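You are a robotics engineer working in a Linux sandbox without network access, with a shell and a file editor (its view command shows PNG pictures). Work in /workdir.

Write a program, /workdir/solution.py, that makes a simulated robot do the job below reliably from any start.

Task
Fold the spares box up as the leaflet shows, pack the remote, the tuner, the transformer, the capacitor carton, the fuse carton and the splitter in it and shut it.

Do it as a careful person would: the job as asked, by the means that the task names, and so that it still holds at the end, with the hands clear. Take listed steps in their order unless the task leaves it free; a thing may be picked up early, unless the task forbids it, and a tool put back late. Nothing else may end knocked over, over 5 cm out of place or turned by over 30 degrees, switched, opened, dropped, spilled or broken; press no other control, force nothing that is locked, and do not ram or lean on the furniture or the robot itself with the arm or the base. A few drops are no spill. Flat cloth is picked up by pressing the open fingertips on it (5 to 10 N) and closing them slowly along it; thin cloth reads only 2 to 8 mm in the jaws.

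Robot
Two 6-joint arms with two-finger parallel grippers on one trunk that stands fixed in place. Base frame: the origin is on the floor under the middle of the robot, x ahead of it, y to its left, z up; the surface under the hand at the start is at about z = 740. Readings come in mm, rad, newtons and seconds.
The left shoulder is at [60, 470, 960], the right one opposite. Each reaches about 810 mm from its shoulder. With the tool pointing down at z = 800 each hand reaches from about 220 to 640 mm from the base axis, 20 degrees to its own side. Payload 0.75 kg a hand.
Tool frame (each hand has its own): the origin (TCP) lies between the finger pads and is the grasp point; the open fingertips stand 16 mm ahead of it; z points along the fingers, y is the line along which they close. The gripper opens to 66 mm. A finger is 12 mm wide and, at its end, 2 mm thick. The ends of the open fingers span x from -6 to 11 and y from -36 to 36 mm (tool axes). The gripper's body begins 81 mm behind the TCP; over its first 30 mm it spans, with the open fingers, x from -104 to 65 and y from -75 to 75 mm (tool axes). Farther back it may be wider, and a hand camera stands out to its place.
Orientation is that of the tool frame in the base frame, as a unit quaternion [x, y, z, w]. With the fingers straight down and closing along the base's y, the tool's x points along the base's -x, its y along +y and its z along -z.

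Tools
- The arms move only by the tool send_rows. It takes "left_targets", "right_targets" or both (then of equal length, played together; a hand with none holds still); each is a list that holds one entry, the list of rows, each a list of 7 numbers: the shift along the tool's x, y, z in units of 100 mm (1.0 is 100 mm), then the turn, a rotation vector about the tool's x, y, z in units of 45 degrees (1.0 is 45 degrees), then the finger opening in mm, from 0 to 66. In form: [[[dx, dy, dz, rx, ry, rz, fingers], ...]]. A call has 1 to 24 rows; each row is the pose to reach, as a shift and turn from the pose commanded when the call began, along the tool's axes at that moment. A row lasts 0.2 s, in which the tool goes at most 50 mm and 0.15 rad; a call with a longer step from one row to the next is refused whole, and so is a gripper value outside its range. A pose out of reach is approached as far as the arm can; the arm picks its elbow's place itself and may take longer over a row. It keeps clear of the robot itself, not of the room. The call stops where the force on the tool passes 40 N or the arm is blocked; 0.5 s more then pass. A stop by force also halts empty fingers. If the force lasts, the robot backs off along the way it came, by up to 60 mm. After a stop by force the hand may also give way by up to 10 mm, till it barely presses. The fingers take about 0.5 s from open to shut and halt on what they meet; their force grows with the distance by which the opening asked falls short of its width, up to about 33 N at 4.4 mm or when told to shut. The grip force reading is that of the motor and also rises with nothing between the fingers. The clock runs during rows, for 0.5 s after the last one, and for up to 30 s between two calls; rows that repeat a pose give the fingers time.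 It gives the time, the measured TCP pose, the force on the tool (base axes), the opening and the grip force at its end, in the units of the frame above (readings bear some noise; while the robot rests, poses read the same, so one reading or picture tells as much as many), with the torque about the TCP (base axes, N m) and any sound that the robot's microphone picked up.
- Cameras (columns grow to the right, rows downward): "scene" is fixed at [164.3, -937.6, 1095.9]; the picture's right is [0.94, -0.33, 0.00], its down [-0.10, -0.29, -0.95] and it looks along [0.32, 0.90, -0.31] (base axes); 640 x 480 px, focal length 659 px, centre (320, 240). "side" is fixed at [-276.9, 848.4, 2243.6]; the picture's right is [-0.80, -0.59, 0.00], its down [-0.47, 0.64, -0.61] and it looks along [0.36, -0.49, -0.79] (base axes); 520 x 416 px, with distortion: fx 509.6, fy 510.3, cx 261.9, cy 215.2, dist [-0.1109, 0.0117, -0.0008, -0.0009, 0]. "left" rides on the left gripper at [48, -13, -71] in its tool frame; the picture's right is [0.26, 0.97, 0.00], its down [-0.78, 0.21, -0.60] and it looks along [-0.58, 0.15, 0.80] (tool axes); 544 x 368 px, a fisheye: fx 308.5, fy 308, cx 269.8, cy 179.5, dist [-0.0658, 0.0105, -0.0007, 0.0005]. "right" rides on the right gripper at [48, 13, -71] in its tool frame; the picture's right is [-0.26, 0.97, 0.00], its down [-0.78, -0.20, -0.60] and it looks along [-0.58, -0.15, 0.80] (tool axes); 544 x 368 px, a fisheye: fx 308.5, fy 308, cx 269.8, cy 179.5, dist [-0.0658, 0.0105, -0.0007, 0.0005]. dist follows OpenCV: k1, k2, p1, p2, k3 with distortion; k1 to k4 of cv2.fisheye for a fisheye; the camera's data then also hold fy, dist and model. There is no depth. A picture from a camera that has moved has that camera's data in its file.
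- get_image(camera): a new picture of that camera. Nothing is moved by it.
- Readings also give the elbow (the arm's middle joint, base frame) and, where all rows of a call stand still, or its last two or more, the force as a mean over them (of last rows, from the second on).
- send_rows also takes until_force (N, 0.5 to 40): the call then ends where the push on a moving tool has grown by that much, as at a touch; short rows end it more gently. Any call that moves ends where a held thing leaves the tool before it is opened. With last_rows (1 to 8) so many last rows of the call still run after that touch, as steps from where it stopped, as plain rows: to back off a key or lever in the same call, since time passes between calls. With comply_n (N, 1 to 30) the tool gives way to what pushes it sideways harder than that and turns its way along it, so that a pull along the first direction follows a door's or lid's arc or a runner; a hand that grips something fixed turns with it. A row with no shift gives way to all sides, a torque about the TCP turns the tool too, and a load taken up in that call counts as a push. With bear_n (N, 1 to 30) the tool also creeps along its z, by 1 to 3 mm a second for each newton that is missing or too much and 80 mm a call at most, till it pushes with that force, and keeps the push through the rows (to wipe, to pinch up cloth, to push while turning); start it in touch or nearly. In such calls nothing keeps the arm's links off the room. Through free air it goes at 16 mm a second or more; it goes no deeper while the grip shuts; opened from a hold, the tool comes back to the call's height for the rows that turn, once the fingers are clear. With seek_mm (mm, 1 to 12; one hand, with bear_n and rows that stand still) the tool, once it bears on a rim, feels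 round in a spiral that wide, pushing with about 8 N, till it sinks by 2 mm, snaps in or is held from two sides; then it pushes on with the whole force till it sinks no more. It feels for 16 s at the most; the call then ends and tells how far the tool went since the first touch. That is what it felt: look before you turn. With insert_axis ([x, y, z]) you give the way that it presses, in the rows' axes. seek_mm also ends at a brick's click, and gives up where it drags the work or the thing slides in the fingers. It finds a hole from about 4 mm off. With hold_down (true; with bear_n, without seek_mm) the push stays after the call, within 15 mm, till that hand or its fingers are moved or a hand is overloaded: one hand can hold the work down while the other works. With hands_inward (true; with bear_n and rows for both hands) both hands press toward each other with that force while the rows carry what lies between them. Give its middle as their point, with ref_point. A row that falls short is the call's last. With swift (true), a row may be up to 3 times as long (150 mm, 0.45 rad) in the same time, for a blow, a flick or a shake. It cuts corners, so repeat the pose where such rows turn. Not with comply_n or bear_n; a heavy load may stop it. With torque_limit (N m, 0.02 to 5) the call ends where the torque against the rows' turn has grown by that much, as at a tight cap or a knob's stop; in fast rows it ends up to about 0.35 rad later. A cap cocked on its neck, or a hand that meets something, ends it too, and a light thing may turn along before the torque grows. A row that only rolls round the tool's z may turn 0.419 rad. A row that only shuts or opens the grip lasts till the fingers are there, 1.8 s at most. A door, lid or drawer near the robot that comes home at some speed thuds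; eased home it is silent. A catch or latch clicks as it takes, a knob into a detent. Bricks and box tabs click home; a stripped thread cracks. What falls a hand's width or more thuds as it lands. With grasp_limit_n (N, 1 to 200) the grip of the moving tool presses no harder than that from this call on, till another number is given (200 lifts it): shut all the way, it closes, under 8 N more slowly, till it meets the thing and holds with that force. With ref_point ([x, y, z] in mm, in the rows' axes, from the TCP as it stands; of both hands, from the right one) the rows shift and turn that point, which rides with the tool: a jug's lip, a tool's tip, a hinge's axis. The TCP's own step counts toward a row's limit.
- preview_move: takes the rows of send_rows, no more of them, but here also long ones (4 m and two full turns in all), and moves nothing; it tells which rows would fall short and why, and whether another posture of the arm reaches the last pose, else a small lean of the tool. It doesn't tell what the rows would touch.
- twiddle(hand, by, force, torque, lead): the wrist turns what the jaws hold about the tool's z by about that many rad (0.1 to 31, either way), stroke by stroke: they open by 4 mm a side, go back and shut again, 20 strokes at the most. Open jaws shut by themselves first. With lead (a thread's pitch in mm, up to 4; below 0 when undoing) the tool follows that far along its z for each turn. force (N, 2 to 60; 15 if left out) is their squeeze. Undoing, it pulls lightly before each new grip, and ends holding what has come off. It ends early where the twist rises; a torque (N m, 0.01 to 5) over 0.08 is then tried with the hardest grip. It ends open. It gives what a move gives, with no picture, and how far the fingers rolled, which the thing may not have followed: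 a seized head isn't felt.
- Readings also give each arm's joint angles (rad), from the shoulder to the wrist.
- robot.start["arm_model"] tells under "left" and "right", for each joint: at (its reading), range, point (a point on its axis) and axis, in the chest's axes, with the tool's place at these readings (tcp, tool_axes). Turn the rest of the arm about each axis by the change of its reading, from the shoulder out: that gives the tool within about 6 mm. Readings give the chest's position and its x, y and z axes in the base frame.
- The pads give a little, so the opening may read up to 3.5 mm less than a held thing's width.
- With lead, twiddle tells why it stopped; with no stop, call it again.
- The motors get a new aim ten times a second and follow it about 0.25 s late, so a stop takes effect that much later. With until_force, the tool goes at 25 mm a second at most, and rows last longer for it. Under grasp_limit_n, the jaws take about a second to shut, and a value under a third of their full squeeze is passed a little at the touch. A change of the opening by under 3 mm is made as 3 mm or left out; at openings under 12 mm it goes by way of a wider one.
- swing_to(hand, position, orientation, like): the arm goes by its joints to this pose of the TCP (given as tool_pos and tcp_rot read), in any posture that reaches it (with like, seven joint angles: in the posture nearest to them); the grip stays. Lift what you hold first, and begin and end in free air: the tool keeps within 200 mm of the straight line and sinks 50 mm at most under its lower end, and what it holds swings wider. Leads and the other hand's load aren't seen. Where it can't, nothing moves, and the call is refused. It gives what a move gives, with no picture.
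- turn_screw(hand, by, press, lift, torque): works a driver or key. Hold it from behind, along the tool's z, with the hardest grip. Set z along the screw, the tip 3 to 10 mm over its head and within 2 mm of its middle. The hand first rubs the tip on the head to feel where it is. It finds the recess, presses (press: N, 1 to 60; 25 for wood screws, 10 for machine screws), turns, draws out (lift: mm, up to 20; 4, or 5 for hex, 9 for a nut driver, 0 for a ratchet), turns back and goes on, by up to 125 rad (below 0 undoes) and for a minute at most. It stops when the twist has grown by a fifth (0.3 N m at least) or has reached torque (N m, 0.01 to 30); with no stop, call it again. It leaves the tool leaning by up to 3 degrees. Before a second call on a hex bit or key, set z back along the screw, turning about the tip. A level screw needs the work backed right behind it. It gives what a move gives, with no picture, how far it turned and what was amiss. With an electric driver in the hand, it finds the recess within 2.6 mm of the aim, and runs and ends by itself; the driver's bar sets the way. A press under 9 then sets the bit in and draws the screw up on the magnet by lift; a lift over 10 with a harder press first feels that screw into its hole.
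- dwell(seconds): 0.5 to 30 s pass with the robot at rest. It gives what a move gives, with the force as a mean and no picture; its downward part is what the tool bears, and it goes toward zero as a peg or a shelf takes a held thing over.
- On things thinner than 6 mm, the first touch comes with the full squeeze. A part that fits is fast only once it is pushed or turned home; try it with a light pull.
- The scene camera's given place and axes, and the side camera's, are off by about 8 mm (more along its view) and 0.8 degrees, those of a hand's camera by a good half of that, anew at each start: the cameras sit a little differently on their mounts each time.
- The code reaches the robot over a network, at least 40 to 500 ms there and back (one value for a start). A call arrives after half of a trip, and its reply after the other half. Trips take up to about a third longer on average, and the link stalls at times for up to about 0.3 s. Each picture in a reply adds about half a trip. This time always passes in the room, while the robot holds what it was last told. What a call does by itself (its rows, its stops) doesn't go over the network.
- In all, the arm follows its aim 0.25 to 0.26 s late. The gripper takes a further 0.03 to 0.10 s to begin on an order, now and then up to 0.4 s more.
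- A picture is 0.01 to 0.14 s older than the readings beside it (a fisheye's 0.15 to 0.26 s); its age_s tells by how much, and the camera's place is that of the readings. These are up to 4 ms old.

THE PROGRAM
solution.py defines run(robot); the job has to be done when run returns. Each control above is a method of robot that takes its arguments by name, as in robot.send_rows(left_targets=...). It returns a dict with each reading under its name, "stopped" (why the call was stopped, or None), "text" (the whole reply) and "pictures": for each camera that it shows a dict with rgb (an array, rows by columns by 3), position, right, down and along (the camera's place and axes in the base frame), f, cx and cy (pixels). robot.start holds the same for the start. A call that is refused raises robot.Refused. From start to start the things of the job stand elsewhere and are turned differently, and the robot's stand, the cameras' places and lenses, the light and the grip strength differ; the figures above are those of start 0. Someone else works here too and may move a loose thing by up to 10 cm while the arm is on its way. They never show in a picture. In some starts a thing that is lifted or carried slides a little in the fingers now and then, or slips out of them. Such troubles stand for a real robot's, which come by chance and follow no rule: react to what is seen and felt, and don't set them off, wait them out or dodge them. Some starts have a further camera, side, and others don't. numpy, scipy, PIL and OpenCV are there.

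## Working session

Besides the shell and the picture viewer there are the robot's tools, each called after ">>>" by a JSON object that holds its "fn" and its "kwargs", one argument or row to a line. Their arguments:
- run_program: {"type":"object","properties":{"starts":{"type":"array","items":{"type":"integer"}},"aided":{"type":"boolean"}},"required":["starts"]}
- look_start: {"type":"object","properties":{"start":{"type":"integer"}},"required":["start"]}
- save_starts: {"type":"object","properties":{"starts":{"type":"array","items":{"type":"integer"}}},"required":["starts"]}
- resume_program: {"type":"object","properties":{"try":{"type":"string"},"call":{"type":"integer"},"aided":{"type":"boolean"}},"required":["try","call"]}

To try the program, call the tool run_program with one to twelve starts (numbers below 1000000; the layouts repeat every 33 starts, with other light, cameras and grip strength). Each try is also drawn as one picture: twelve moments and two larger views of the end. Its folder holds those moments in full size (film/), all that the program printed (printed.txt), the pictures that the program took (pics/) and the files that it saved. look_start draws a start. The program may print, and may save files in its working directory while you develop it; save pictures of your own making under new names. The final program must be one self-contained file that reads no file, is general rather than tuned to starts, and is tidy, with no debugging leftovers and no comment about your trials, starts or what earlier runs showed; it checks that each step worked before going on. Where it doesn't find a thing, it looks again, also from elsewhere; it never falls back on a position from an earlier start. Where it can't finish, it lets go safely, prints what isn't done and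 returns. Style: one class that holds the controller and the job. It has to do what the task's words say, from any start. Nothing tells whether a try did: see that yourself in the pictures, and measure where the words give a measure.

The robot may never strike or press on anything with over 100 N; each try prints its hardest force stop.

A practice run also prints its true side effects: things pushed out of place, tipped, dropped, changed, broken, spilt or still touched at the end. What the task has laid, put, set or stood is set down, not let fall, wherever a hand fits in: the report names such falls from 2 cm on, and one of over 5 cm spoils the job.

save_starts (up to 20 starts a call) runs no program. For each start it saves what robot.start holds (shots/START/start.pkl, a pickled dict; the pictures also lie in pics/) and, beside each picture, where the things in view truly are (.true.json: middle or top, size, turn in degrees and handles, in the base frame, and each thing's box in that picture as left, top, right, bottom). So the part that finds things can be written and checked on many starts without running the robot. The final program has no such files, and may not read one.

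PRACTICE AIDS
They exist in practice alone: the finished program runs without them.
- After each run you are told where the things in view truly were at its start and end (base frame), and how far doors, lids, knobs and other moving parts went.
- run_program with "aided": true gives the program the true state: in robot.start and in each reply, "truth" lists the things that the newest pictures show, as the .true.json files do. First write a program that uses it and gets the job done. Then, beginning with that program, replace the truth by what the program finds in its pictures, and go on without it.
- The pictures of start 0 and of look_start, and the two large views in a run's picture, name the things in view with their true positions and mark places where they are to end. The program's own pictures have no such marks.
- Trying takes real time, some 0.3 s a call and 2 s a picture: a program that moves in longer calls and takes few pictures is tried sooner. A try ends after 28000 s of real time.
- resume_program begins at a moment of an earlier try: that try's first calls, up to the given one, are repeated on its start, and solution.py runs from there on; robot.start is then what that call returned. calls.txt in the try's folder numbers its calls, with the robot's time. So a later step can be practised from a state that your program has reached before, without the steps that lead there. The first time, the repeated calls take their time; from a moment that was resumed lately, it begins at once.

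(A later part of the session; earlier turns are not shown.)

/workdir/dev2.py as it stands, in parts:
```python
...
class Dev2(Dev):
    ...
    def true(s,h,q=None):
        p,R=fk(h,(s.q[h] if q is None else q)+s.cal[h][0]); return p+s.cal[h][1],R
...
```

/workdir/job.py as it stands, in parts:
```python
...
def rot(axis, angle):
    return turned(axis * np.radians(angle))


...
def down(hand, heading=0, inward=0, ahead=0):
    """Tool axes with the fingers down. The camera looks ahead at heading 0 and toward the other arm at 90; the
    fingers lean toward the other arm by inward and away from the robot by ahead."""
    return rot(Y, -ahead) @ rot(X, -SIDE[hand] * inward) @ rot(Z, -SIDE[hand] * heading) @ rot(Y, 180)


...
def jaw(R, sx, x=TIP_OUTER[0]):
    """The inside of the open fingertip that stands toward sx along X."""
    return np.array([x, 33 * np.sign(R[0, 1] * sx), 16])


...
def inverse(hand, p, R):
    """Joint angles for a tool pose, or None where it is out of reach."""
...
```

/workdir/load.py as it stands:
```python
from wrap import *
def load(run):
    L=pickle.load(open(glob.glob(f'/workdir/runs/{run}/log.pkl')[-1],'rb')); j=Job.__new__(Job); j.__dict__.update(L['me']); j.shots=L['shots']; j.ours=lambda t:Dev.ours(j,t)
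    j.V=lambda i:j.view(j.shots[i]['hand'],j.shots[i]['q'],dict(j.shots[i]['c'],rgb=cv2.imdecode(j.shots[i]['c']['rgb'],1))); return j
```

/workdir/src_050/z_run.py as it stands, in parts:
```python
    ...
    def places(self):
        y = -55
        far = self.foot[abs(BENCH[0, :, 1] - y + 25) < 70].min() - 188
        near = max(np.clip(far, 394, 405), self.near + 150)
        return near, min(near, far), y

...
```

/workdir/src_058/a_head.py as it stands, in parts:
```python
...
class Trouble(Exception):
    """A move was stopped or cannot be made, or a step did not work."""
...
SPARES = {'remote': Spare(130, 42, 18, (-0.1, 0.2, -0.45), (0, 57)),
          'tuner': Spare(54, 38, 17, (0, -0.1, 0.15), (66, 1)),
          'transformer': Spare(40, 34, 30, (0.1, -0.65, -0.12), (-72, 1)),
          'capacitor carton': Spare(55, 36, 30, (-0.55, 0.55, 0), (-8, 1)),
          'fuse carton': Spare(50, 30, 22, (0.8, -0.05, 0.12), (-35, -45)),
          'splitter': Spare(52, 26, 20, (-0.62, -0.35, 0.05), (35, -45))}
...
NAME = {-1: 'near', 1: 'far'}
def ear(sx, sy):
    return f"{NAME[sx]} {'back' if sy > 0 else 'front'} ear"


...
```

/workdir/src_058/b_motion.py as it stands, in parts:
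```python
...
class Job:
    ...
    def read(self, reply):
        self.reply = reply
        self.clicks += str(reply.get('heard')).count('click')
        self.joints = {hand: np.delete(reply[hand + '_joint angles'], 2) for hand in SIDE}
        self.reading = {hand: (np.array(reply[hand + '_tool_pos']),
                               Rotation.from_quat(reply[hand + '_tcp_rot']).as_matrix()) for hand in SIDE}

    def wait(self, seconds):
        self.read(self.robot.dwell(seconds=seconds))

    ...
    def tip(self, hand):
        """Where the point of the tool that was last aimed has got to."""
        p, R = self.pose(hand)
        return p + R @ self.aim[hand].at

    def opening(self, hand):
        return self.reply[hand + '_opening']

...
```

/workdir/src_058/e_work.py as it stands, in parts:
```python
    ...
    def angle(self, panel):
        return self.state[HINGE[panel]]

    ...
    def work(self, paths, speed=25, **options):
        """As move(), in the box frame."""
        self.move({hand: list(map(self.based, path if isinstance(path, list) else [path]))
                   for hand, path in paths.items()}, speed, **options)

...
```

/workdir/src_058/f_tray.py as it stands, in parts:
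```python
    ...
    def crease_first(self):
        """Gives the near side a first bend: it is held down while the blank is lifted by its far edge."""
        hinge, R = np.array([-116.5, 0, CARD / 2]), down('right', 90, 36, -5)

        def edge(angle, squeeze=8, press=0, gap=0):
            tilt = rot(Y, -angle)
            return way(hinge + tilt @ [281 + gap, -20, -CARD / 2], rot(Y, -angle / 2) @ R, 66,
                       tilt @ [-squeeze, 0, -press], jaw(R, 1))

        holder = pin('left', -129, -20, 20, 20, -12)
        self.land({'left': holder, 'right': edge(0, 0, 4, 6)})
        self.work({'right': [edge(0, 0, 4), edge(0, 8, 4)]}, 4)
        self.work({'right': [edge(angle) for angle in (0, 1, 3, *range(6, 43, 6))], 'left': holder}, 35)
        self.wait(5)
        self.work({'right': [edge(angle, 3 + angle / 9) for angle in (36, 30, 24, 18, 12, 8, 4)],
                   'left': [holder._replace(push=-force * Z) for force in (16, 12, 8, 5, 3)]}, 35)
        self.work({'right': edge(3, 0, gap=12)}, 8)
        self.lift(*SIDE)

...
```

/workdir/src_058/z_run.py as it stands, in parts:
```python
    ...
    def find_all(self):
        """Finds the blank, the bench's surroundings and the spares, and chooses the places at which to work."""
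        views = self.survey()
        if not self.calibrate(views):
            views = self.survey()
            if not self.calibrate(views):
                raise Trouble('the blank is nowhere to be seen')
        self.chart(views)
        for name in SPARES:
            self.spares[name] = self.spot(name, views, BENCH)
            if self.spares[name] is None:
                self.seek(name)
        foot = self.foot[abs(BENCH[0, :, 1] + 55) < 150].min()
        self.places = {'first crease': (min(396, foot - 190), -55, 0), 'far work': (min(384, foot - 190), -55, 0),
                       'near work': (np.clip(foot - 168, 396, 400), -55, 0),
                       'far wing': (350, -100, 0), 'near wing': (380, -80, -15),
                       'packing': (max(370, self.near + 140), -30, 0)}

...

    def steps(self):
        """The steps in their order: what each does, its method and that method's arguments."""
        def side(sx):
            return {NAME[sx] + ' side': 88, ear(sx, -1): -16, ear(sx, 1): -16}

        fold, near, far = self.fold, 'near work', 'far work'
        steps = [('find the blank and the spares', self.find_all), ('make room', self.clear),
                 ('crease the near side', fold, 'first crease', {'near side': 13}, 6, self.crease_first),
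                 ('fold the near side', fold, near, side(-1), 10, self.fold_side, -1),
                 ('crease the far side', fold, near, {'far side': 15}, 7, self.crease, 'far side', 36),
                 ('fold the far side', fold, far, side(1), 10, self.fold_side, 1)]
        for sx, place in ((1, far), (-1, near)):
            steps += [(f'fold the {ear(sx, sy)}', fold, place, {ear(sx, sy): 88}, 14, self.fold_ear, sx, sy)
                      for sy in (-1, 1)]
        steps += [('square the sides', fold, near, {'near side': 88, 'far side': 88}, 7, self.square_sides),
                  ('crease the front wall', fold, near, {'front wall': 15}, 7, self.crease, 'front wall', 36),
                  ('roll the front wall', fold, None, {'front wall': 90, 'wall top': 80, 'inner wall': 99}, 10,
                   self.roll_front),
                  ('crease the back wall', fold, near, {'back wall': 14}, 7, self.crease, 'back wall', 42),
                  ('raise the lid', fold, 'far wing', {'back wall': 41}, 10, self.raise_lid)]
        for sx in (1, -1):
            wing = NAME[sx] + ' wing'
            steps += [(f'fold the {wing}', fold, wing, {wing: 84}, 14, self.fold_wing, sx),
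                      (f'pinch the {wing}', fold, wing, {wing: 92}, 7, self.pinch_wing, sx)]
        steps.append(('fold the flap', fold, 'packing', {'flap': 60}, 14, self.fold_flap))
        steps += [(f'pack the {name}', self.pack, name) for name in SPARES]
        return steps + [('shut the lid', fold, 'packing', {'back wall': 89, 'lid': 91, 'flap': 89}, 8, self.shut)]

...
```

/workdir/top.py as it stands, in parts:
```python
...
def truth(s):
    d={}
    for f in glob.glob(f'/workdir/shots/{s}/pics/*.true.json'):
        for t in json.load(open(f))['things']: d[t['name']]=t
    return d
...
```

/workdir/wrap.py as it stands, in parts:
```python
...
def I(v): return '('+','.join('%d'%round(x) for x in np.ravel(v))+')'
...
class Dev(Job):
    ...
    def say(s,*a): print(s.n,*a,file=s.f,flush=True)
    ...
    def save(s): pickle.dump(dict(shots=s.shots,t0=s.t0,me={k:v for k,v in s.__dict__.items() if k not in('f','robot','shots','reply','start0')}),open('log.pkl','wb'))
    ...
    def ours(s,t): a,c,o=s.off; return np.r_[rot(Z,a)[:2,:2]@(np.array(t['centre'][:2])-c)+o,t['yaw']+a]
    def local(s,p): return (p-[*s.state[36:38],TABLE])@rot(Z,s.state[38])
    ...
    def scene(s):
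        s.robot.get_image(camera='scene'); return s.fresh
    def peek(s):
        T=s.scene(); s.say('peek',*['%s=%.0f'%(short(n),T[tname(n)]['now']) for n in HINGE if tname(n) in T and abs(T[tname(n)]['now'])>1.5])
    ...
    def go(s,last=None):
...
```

View /workdir/runs/059_start52/film.png

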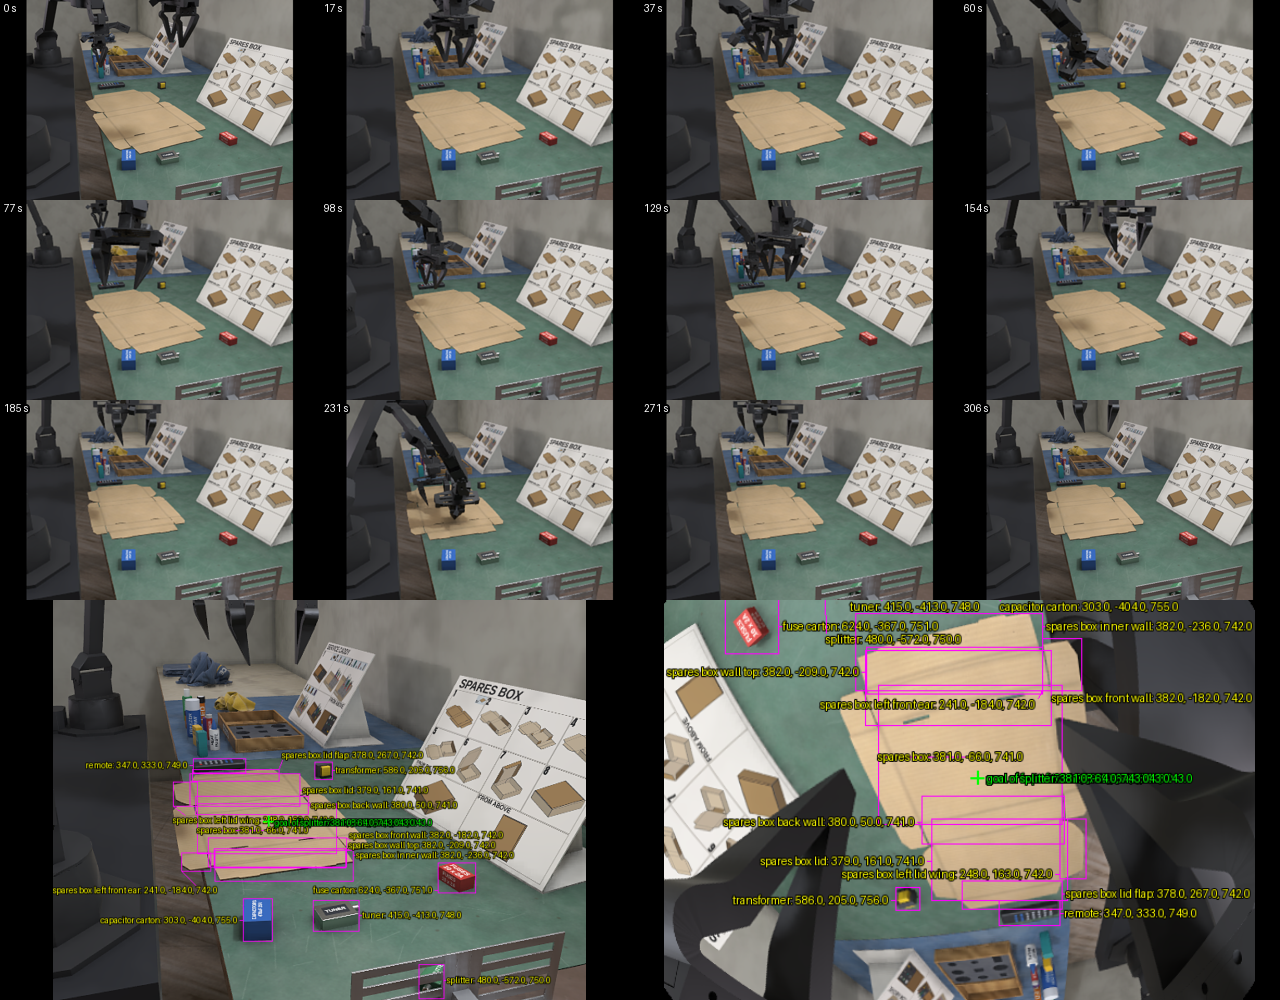

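```bash
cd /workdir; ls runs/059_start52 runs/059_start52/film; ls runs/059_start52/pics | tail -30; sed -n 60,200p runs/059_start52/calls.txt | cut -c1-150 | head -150
```

```text
runs/059_start52:
calls.txt
film
film.png
pics
printed.txt
solution.py

runs/059_start52/film:
00_0s.png
01_17s.png
02_37s.png
03_60s.png
04_77s.png
05_98s.png
06_129s.png
07_154s.png
08_185s.png
09_231s.png
10_271s.png
11_306s.png
085_left.json
085_left.png
110_left.json
110_left.png
111_right.json
111_right.png
122_left.json
122_left.png
123_right.json
123_right.png
134_left.json
134_left.png
135_right.json
135_right.png
149_left.json
149_left.png
150_right.json
150_right.png
174_left.json
174_left.png
175_right.json
175_right.png
200_left.json
200_left.png
201_right.json
201_right.png
225_left.json
225_left.png
226_right.json
226_right.png
60 114.6 s send_rows
61 116.2 s send_rows
62 117.1 s send_rows
63 118.7 s send_rows
64 119.6 s send_rows
65 121.7 s send_rows
66 123.2 s dwell
67 123.4 s get_image
68 126.5 s send_rows
69 127.6 s send_rows
70 128.7 s send_rows
71 129.9 s send_rows
72 131.0 s send_rows
73 133.0 s send_rows
74 134.3 s send_rows
75 135.2 s send_rows
76 136.4 s send_rows
77 137.3 s send_rows
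78 138.5 s send_rows
79 139.6 s send_rows
80 140.7 s send_rows
81 141.8 s send_rows
82 143.4 s send_rows
83 145.1 s send_rows
84 146.1 s send_rows
85 147.8 s send_rows
86 152.7 s send_rows
87 154.1 s dwell
88 154.4 s get_image
89 154.7 s get_image
90 157.5 s send_rows
91 158.8 s send_rows
92 160.2 s send_rows
93 164.2 s send_rows
94 165.1 s send_rows
95 166.0 s send_rows
96 167.9 s send_rows
97 170.1 s send_rows
98 171.5 s dwell
99 171.7 s get_image
100 172.0 s get_image
101 174.6 s send_rows
102 176.0 s send_rows
103 177.3 s send_rows
104 179.1 s send_rows
105 180.0 s send_rows
106 181.8 s send_rows
107 183.7 s send_rows
108 185.1 s dwell
109 185.4 s get_image
110 185.7 s get_image
111 189.8 s send_rows
112 191.3 s send_rows
113 192.7 s send_rows
114 194.0 s send_rows
115 196.8 s send_rows
116 202.5 s dwell
117 204.6 s send_rows
118 205.8 s send_rows
119 207.5 s send_rows
120 211.1 s send_rows
121 212.5 s dwell
122 212.7 s get_image
123 213.1 s get_image
124 216.3 s send_rows
125 217.6 s send_rows
126 218.9 s send_rows
127 220.7 s send_rows
128 222.2 s send_rows
129 223.6 s send_rows
130 224.7 s send_rows
131 225.9 s send_rows
132 226.8 s send_rows
133 227.7 s send_rows
134 228.7 s send_rows
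135 229.6 s send_rows
136 230.6 s send_rows
137 231.5 s send_rows
138 232.4 s send_rows
139 233.4 s send_rows
140 234.3 s send_rows
141 236.7 s send_rows
142 238.6 s send_rows
143 241.0 s send_rows
144 242.4 s dwell
145 242.6 s get_image
146 242.9 s get_image
147 246.2 s send_rows
148 247.7 s send_rows
149 249.1 s send_rows
150 250.8 s send_rows
151 252.4 s send_rows
152 253.7 s send_rows
153 254.8 s send_rows
154 255.8 s send_rows
155 256.9 s send_rows
156 257.9 s send_rows
157 258.8 s send_rows
158 259.7 s send_rows
159 260.7 s send_rows
160 261.6 s send_rows
161 262.6 s send_rows
162 263.5 s send_rows
163 264.5 s send_rows
164 266.8 s send_rows
165 268.6 s send_rows
166 270.9 s send_rows
167 272.3 s dwell
168 272.6 s get_image
169 272.9 s get_image
170 276.3 s send_rows
171 277.6 s send_rows
172 279.0 s send_rows
173 280.7 s send_rows
174 282.3 s send_rows
175 283.6 s send_rows
176 284.7 s send_rows
177 285.7 s send_rows
178 286.6 s send_rows
179 287.6 s send_rows
180 288.5 s send_rows
181 289.4 s send_rows
182 290.4 s send_rows
183 291.3 s send_rows
184 292.2 s send_rows
185 293.2 s send_rows
186 294.1 s send_rows
187 296.6 s send_rows
188 298.3 s send_rows
189 300.7 s send_rows
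190 302.1 s dwell
191 302.3 s get_image
192 302.7 s get_image
193 304.8 s send_rows
194 306.3 s send_rows
```

```bash
cd /workdir && for r in runs/057_*; do echo -n "${r#runs/} "; grep -h "share" $r/log.txt | cut -d' ' -f3-10 | tr '\n' ' '; grep -h "LOOK crease the near" $r/log.txt | tail -1| cut -d' ' -f7-; python - <<EOF
import pickle,numpy as np
d=pickle.load(open('$r/log.pkl','rb')); m=d['me']; print('      off',np.round(m['off'][2]-m['off'][1],1),round(m['off'][0],1))
EOF
done 2>&1 | paste - - | cut -c1-200; python - <<'EOF'
from PIL import Image
ims=[Image.open('/workdir/runs/059_start52/pics/%s.png'%n) for n in ('134_left','135_right','149_left','150_right')]
W=Image.new('RGB',(1088,736))
for i,m in enumerate(ims): W.paste(m,(544*(i%2),368*(i//2)))
W.save('/workdir/v/m.png')
EOF
```

```text
057_start10 0.90 (416,-33,8) mat 196.0 -432.0 540.0 far 384 0.94 (393,-54,3) err [-0.1 -0.9 -0.5] *ns=15/15	      off [-4.   1.2] 0.5
057_start11 0.92 (461,-113,-4) mat 256.0 -536.0 432.0 far 384 0.74 (395,-60,-2) err [-0.2  0.  -0.1] *ns=11/12	      off [ 4.4 -2.7] 0.1
057_start15 0.86 (325,-187,-18) mat 168.0 -540.0 432.0 far 384 0.94 (377,-63,1) err [ 0.6 -2.1 -0.2] *ns=15/16	      off [ 4.1 -4. ] -0.2
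057_start17 0.84 (337,-132,10) mat 156.0 -532.0 440.0 far 384 0.92 (382,-57,1) err [ 0.4 -1.4  0.1] *ns=16/15	      off [-3.1  2.7] 0.2
057_start18 0.92 (354,-71,-10) mat 160.0 -484.0 488.0 far 384 0.94 (384,-59,-2) err [ 0.6 -0.4  0. ] *ns=8/10	      off [1.1 0.7] 0.2
057_start28 0.84 (334,-91,24) mat 160.0 -484.0 484.0 far 384 0.96 (372,-64,7) err [-0.3 -0.8  0.2] *ns=16/16	      off [ 0.8 -0.9] 0.4
057_start31 0.90 (358,-119,-17) mat 160.0 -532.0 436.0 far 384 0.95 (385,-67,-1) err [ 1.2 -1.1 -0.7] *ns=15/16	      off [0.9 0.3] 0.3
057_start4 0.70 (403,-35,10) mat 240.0 -480.0 492.0 far 384 0.59 (390,-54,3) err [ 0.1 -1.1  0.3] *ns=15/14	      off [-7.3  3.9] 0.4
057_start6 0.75 (352,-81,8) mat 204.0 -484.0 488.0 far 384 0.94 (379,-54,2) err [ 0.7 -1.2  0.7] *ns=15/14	      off [-0.  1.] -0.3
057_start7 0.79 (361,-57,8) mat 200.0 -488.0 484.0 far 384 0.90 (381,-61,3) err [1.5 0.3 0.1] *ns=15/17	      off [ 0.1 -3.9] -0.2
057_start8 0.78 (319,-152,16) mat 160.0 -536.0 440.0 far 384 0.95 (379,-54,0) err [0.9 0.8 0.2] *ns=15/18	      off [ 3.5 -0.8] 0.4
057_start9 0.87 (489,-2,-5) mat 244.0 -444.0 532.0 far 384 0.73 (392,-54,0) err [ 0.4  1.6 -0.6] *ns=14/13	      off [-4.5 -7.4] -0.3
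```

View /workdir/v/m.png

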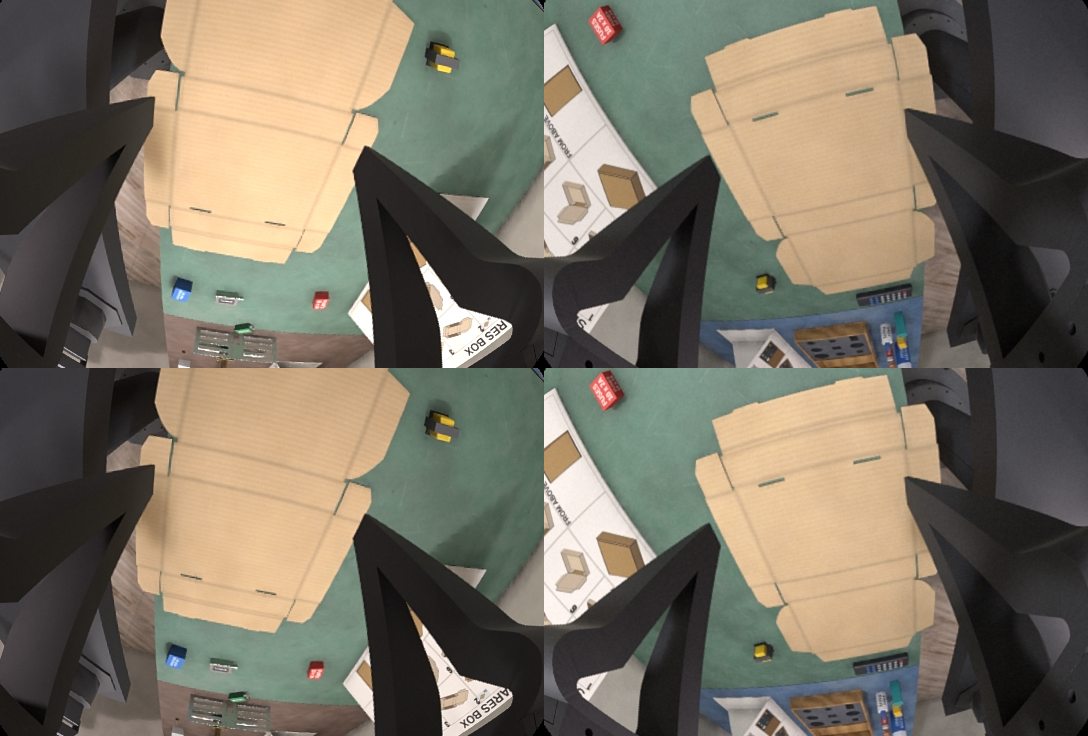

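```bash
cd /workdir && for r in runs/057_*; do echo -n "${r#runs/} "; grep -h "LOOK crease the near" $r/log.txt | cut -d' ' -f8 | tail -2 | tr '\n' ' '; awk '/KEPT make room/,/KEPT crease the near/' $r/log.txt | grep -v LOOK | tail -8 | head -3 | cut -c1-100 | sed 's/^[0-9]* *m//' | tr '\n' '|'; echo; done | cut -c1-260
python - <<'EOF'
import sys; sys.path.insert(0,'/workdir')
from job import *
hinge=np.array([-116.5,0,1.3])
for inward,ahead in ((36,-5),(40,-5),(45,-5),(36,0)):
  R=down('right',90,inward,ahead)
  for y0 in (-75,-95,-115):
    o=[]
    for x in range(390,450,4):
        ok=True
        for ang,gap,h in ((0,6,0),(0,6,88),(20,0,0),(42,0,0),(3,12,0),(3,12,75)):
            t=rot(Y,-ang); Rr=rot(Y,-ang/2)@R; p=hinge+t@[281+gap,0,-1.3]+[x,y0,740+h]
            q=inverse('right',p-Rr@jaw(R,1),Rr)
            ok&=q is not None and q[2]>0.4
        if ok: o.append(x)
    print(inward,ahead,y0,max(o,default=0))
EOF
```

```text
057_start10 (394,-53,2) (393,-54,3)  l (-130,-15,0) e(-1,5,-2) g0 r (171,-21,-1) e(0,-1,-1) g65| r (165,-22,-1) e(1,-2,-1) g65 Fl(-1,6,25)/(-4,11,32)| r (96,-24,183) e(3,-4,-6) g65 l (-130,-15,0) e(-1,5,-2) g0 Fl(-2,7,26)/(-4,11,31)|
057_start11 (396,-60,-3) (395,-60,-2)  l (-132,-15,0) e(-3,5,-2) g0 r (172,-20,-1) e(1,0,-1) g66 Fl(-3,11,24)/(-3,12,32)| r (165,-23,0) e(1,-3,0) g66 Fl(-3,10,24)/(-2,10,31)| r (96,-26,185) e(2,-6,-4) g66 l (-134,-15,1) e(-5,5,-2) g0 Fl(-5,12,28)/(-3,11,32)|
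057_start15 (382,-63,-1) (377,-63,1)  l (-130,-15,2) e(-1,5,-1) g0 r (172,-20,-3) e(1,0,-3) g66 Fl(0,8,27)/(-14,33,34)| r (165,-23,-3) e(1,-3,-3) g66 Fl(-1,8,28)/(-14,33,34)| r (95,-25,184) e(2,-5,-5) g66 l (-130,-16,2) e(-1,4,-1) g0 Fl(-1,9,28)/(-14,33,34)|
057_start17 (383,-58,1) (382,-57,1)  l (-132,-15,1) e(-3,5,-2) g0 r (172,-21,-1) e(1,-1,-1) g65| r (164,-23,0) e(0,-3,0) g66 Fl(-4,9,24)/(-9,21,33)| r (92,-25,186) e(-1,-5,-2) g66 l (-132,-16,2) e(-3,4,-1) g0 Fl(-4,10,25)/(-8,19,33)|
057_start18 (382,-56,-2) (384,-59,-2)  l (-129,-15,1) e(0,5,-1) g0 r (171,-21,0) e(1,-1,0) g66 Fl(0,8,26)/(-7,18,33)| r (166,-24,0) e(1,-4,0) g66 Fl(-1,7,26)/(-8,19,33)| r (93,-25,187) e(-1,-5,-1) g66 l (-130,-15,1) e(-1,5,-1) g0|
057_start28 (376,-62,5) (372,-64,7)  l (-130,-13,1) e(-1,7,-2) g0 r (172,-21,-1) e(2,-1,-1) g65 Fl(-1,11,25)/(-15,39,36)| r (164,-23,-1) e(0,-3,-1) g65 Fl(-3,13,27)/(-15,39,36)| r (93,-25,184) e(0,-5,-4) g65 l (-130,-14,2) e(-1,6,-1) g0 Fl(-3,11,27)/(-15,37,36
057_start31 (385,-66,-3) (385,-67,-1)  l (-129,-16,3) e(0,4,0) g0 r (173,-22,-1) e(2,-2,-1) g65 Fl(-2,7,25)/(-20,43,35)| r (165,-24,-1) e(0,-4,-1) g65 Fl(-3,10,26)/(-20,43,35)| r (94,-26,182) e(1,-6,-6) g65 l (-131,-15,2) e(-2,5,-1) g0 Fl(-4,10,27)/(-18,40,34)
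057_start4 (390,-54,2) (390,-54,3)  l (-130,-14,0) e(-1,6,-3) g0 r (171,-20,-1) e(1,0,-1) g65| r (164,-23,-2) e(-1,-3,-2) g66| r (94,-24,186) e(1,-4,-3) g66 l (-130,-15,0) e(-1,5,-2) g0 Fl(-2,6,25)/(-3,10,32)|
057_start6 (380,-55,2) (379,-54,2)  l (-131,-14,1) e(-2,6,-1) g0 r (172,-22,1) e(1,-2,1) g65 Fl(-2,8,26)/(-15,35,35)| r (164,-22,0) e(0,-2,0) g66 Fl(-3,9,28)/(-15,35,35)| r (95,-23,185) e(2,-3,-3) g66 l (-133,-15,1) e(-4,5,-1) g0 Fl(-2,10,28)/(-15,35,35)|
057_start7 (383,-58,1) (381,-61,3)  l (-131,-13,0) e(-2,7,-2) g0 r (169,-22,0) e(-1,-2,0) g65 Fl(-3,13,26)/(-4,13,34)| r (164,-23,0) e(0,-3,0) g66 Fl(-3,11,25)/(-4,14,34)| r (95,-25,183) e(2,-5,-5) g66 l (-132,-13,1) e(-3,7,-2) g0 Fl(-4,11,26)/(-5,14,34)|
057_start8 (378,-54,-1) (379,-54,0)  l (-132,-14,1) e(-3,6,-2) g0 r (173,-23,-2) e(3,-3,-2) g65| r (164,-22,-1) e(0,-2,-1) g65| r (94,-22,185) e(1,-2,-3) g65 l (-134,-15,1) e(-5,5,-2) g0|
057_start9 (391,-54,-1) (392,-54,0)  l (-133,-15,-1) e(-4,5,-3) g0 r (172,-20,-1) e(2,0,-1) g66| r (164,-21,-2) e(-1,-1,-2) g66 Fl(-3,7,25)/(-11,25,31)| r (93,-22,186) e(0,-2,-3) g66 l (-133,-15,-1) e(-4,5,-3) g0 Fl(-2,6,26)/(-11,25,31)|
36 -5 -75 426
36 -5 -95 438
36 -5 -115 446
40 -5 -75 430
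40 -5 -95 442
40 -5 -115 446
45 -5 -75 434
45 -5 -95 442
45 -5 -115 446
36 0 -75 442
36 0 -95 446
36 0 -115 446
```

```bash
cd /workdir && python - <<'EOF'
def sub(f,a,b,n=1):
    s=open(f).read(); assert s.count(a)>=1,(f,a); open(f,'w').write(s.replace(a,b) if n==0 else s.replace(a,b,n))
Zf='src/z_run.py'
sub(Zf,'''        self.places = {'first crease': (min(396, foot - 190), -55, 0), 'far work': (min(384, foot - 190), -55, 0),
''','''        self.places = {'first crease': (min(np.clip(self.near + 155, 396, 410), foot - 190), -55, 0),
                       'far work': (min(384, foot - 190), -55, 0),
''')
s=open(Zf).read(); i=s.index("    def steps(self):"); j=s.index("        for sx in (1, -1):\n            wing")
s=s[:i]+'''    def stand_up(self, panel, creasing, folding):
        """Creases a flat panel, so that a finger gets under it, and folds it up; both as fold() with these arguments.
        If it still lies flat after that, it is creased anew."""
        for _ in range(3):
            self.fold(*creasing)
            with suppress(Trouble):
                return self.fold(*folding)
            if self.angle(panel) > 25:
                break
        raise Trouble(f'the {panel} does not stay as folded')

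    def steps(self):
        """The steps in their order: what each does, its method and that method's arguments."""
        def side(sx, place):
            return place, {NAME[sx] + ' side': 88, ear(sx, -1): -16, ear(sx, 1): -16}, 10, self.fold_side, sx

        def flat(panel, top, folding):
            return self.stand_up, panel, (near, {panel: 15}, 7, self.crease, panel, top), folding

        fold, near, far = self.fold, 'near work', 'far work'
        steps = [('find the blank and the spares', self.find_all), ('make room', self.clear),
                 ('fold the near side', self.stand_up, 'near side',
                  ('first crease', {'near side': 13}, 6, self.crease_first), side(-1, near)),
                 ('fold the far side', *flat('far side', 36, side(1, far)))]
        for sx, place in ((1, far), (-1, near)):
            steps += [(f'fold the {ear(sx, sy)}', fold, place, {ear(sx, sy): 88}, 14, self.fold_ear, sx, sy)
                      for sy in (-1, 1)]
        steps += [('square the sides', fold, near, {'near side': 88, 'far side': 88}, 7, self.square_sides),
                  ('roll the front wall', *flat('front wall', 36, (
                      None, {'front wall': 90, 'wall top': 80, 'inner wall': 99}, 10, self.roll_front))),
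                  ('raise the lid', *flat('back wall', 42, ('far wing', {'back wall': 41}, 10, self.raise_lid)))]
'''+s[j:]
open(Zf,'w').write(s)
F='src/f_tray.py'
sub(F,'''        self.wait(5)
        self.work({'right': [edge(angle, 3''','''        self.wait(5)
        self.peek()  # DEV
        self.work({'right': [edge(angle, 3''')
EOF
./build; python chk.py; cat ov.py | head -30; for r in runs/05[027]_*; do grep -h "share" $r/log.txt | cut -d' ' -f6 | tr '\n' ' '; echo ${r##*start}; done | awk '$1>230{print $2}' | sort -n | uniq | tr '\n' ' '
```

```text
undefined grip top
undefined force top
undefined attrs {'peek', 'trace'}
unused ['__init__']
long []
import sys,pickle,numpy as np,cv2
from cam import *
ims=[]
for s in map(int,sys.argv[1].split(',')):
    S=pickle.load(open(f'shots/{s}/start.pkl','rb')); c=S['pictures']['side']; k=.3
    im=rect(c,(0,0),90,-750,750,-900,-100,k=k)[::-1,::-1].copy()
    f=lambda x,y:(int((750-y)*k),int((900-x)*k))
    for y in range(-600,601,200): cv2.putText(im,str(y),(f(0,y)[0]-12,10),0,.3,(0,255,255),1); cv2.line(im,(f(0,y)[0],12),(f(0,y)[0],18),(0,255,255))
    for x in range(200,801,200): cv2.putText(im,str(x),(0,f(x,0)[1]+3),0,.3,(0,255,255),1)
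    cv2.rectangle(im,f(390-164,-50-193),f(390+164,-50+352),(0,0,255),1); cv2.putText(im,str(s),(400,230),0,.6,(255,255,255),2); ims.append(im)
while len(ims)%3: ims.append(ims[0]*0)
cv2.imwrite('v/m.png',np.vstack([np.hstack(ims[i:i+3]) for i in range(0,len(ims),3)]))
4 5 9 11 
```

```bash
cd /workdir && cat >> wrap.py <<'EOF'
class Stress(Dev):
    """lets two spares go on their way into the tray, to practise the recovery"""
    trigger=None; victims=None
    def convey(s,name,hand,grasp,release,floor):
        if s.victims is None:
            s.rng=np.random.default_rng(int(abs(s.t0['spares box']['centre'][0]*7+s.t0['spares box']['centre'][1]))); s.victims=list(s.rng.choice(list(SPARES),2,replace=False))
        s.trigger=None
        if floor and name in s.victims: s.victims.remove(name); s.trigger=(hand,release.p,s.rng.uniform(5,130),name)
        try: return super().convey(name,hand,grasp,release,floor)
        finally: s.trigger=None
    def send(s,rows):
        if s.loaded and s.trigger:
            hand,p,d,name=s.trigger; k=[i for i,r in enumerate(rows) if np.linalg.norm((r[hand][1].p-p)[:2])<d]
            if k:
                s.trigger=None; rows=rows[:k[0]+1]; c,w=rows[-1][hand]; s.loaded=False
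                super().send(rows); super().send([{hand:(c,w._replace(grip=min(66,s.opening(hand)+8)))}]*3); super().send([{hand:(c,w)}]*4)
                s.scene(); t=s.truth.get(name); s.say('DROPPED',name,'from',I(s.local(s.tip(hand))),'to',t and I(np.r_[s.local(np.r_[s.ours(t)[:2],t['centre'][2]]),t['yaw']]))
                raise Trouble('injected')
        return super().send(rows)
EOF
cat > solution.py <<'EOF'
import sys; sys.path.insert(0,'/workdir')
from wrap import *
class Old(Dev):
    def find_all(s):
        super().find_all(); s.say('places',s.places); s.places['first crease']=(396,-55,0)
def run(robot):
    c=[t for t in robot.start['truth'] if t['name']=='spares box'][0]['centre']
    if abs(c[0]-416)<1.5 and abs(c[1]+154)<1.5: Old(robot).go(last='fold the far side')
    else: Stress(robot).go()
EOF
python dry2.py 057_start11; python - <<'EOF'
import json,glob
for n in range(33):
    t=json.load(open(glob.glob(f'/workdir/shots/{n}/*scene*.true.json')[0] if glob.glob(f'/workdir/shots/{n}/*scene*.true.json') else glob.glob(f'/workdir/shots/{n}/**/*scene*.true.json',recursive=True)[0]))
    t=t if isinstance(t,list) else t.get('things',t)
    b=[x for x in t if x['name']=='spares box']
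    print(n,b[0]['centre'][:2] if b else None,end='; ')
EOF
```

```text
11 t=1179 calls 555 q4 0.35 [] costs rem1l tra1l tun7r cap1r fus1r spl2r
0 [394.0, -49.0]; 1 [347.0, -124.0]; 2 [384.0, -214.0]; 3 [388.0, -42.0]; 4 [410.0, -39.0]; 5 [403.0, -47.0]; 6 [352.0, -82.0]; 7 [361.0, -53.0]; 8 [316.0, -151.0]; 9 [493.0, 5.0]; 10 [420.0, -34.0]; 11 [457.0, -110.0]; 12 [359.0, -201.0]; 13 [366.0, -91.0]; 14 [352.0, -218.0]; 15 [321.0, -183.0]; 16 [424.0, -94.0]; 17 [340.0, -135.0]; 18 [353.0, -72.0]; 19 [416.0, -154.0]; 20 [392.0, -119.0]; 21 [360.0, -127.0]; 22 [393.0, -31.0]; 23 [359.0, -33.0]; 24 [386.0, -174.0]; 25 [408.0, -158.0]; 26 [296.0, -77.0]; 27 [378.0, -19.0]; 28 [333.0, -90.0]; 29 [407.0, -203.0]; 30 [364.0, -224.0]; 31 [357.0, -119.0]; 32 [403.0, -108.0]; 
```

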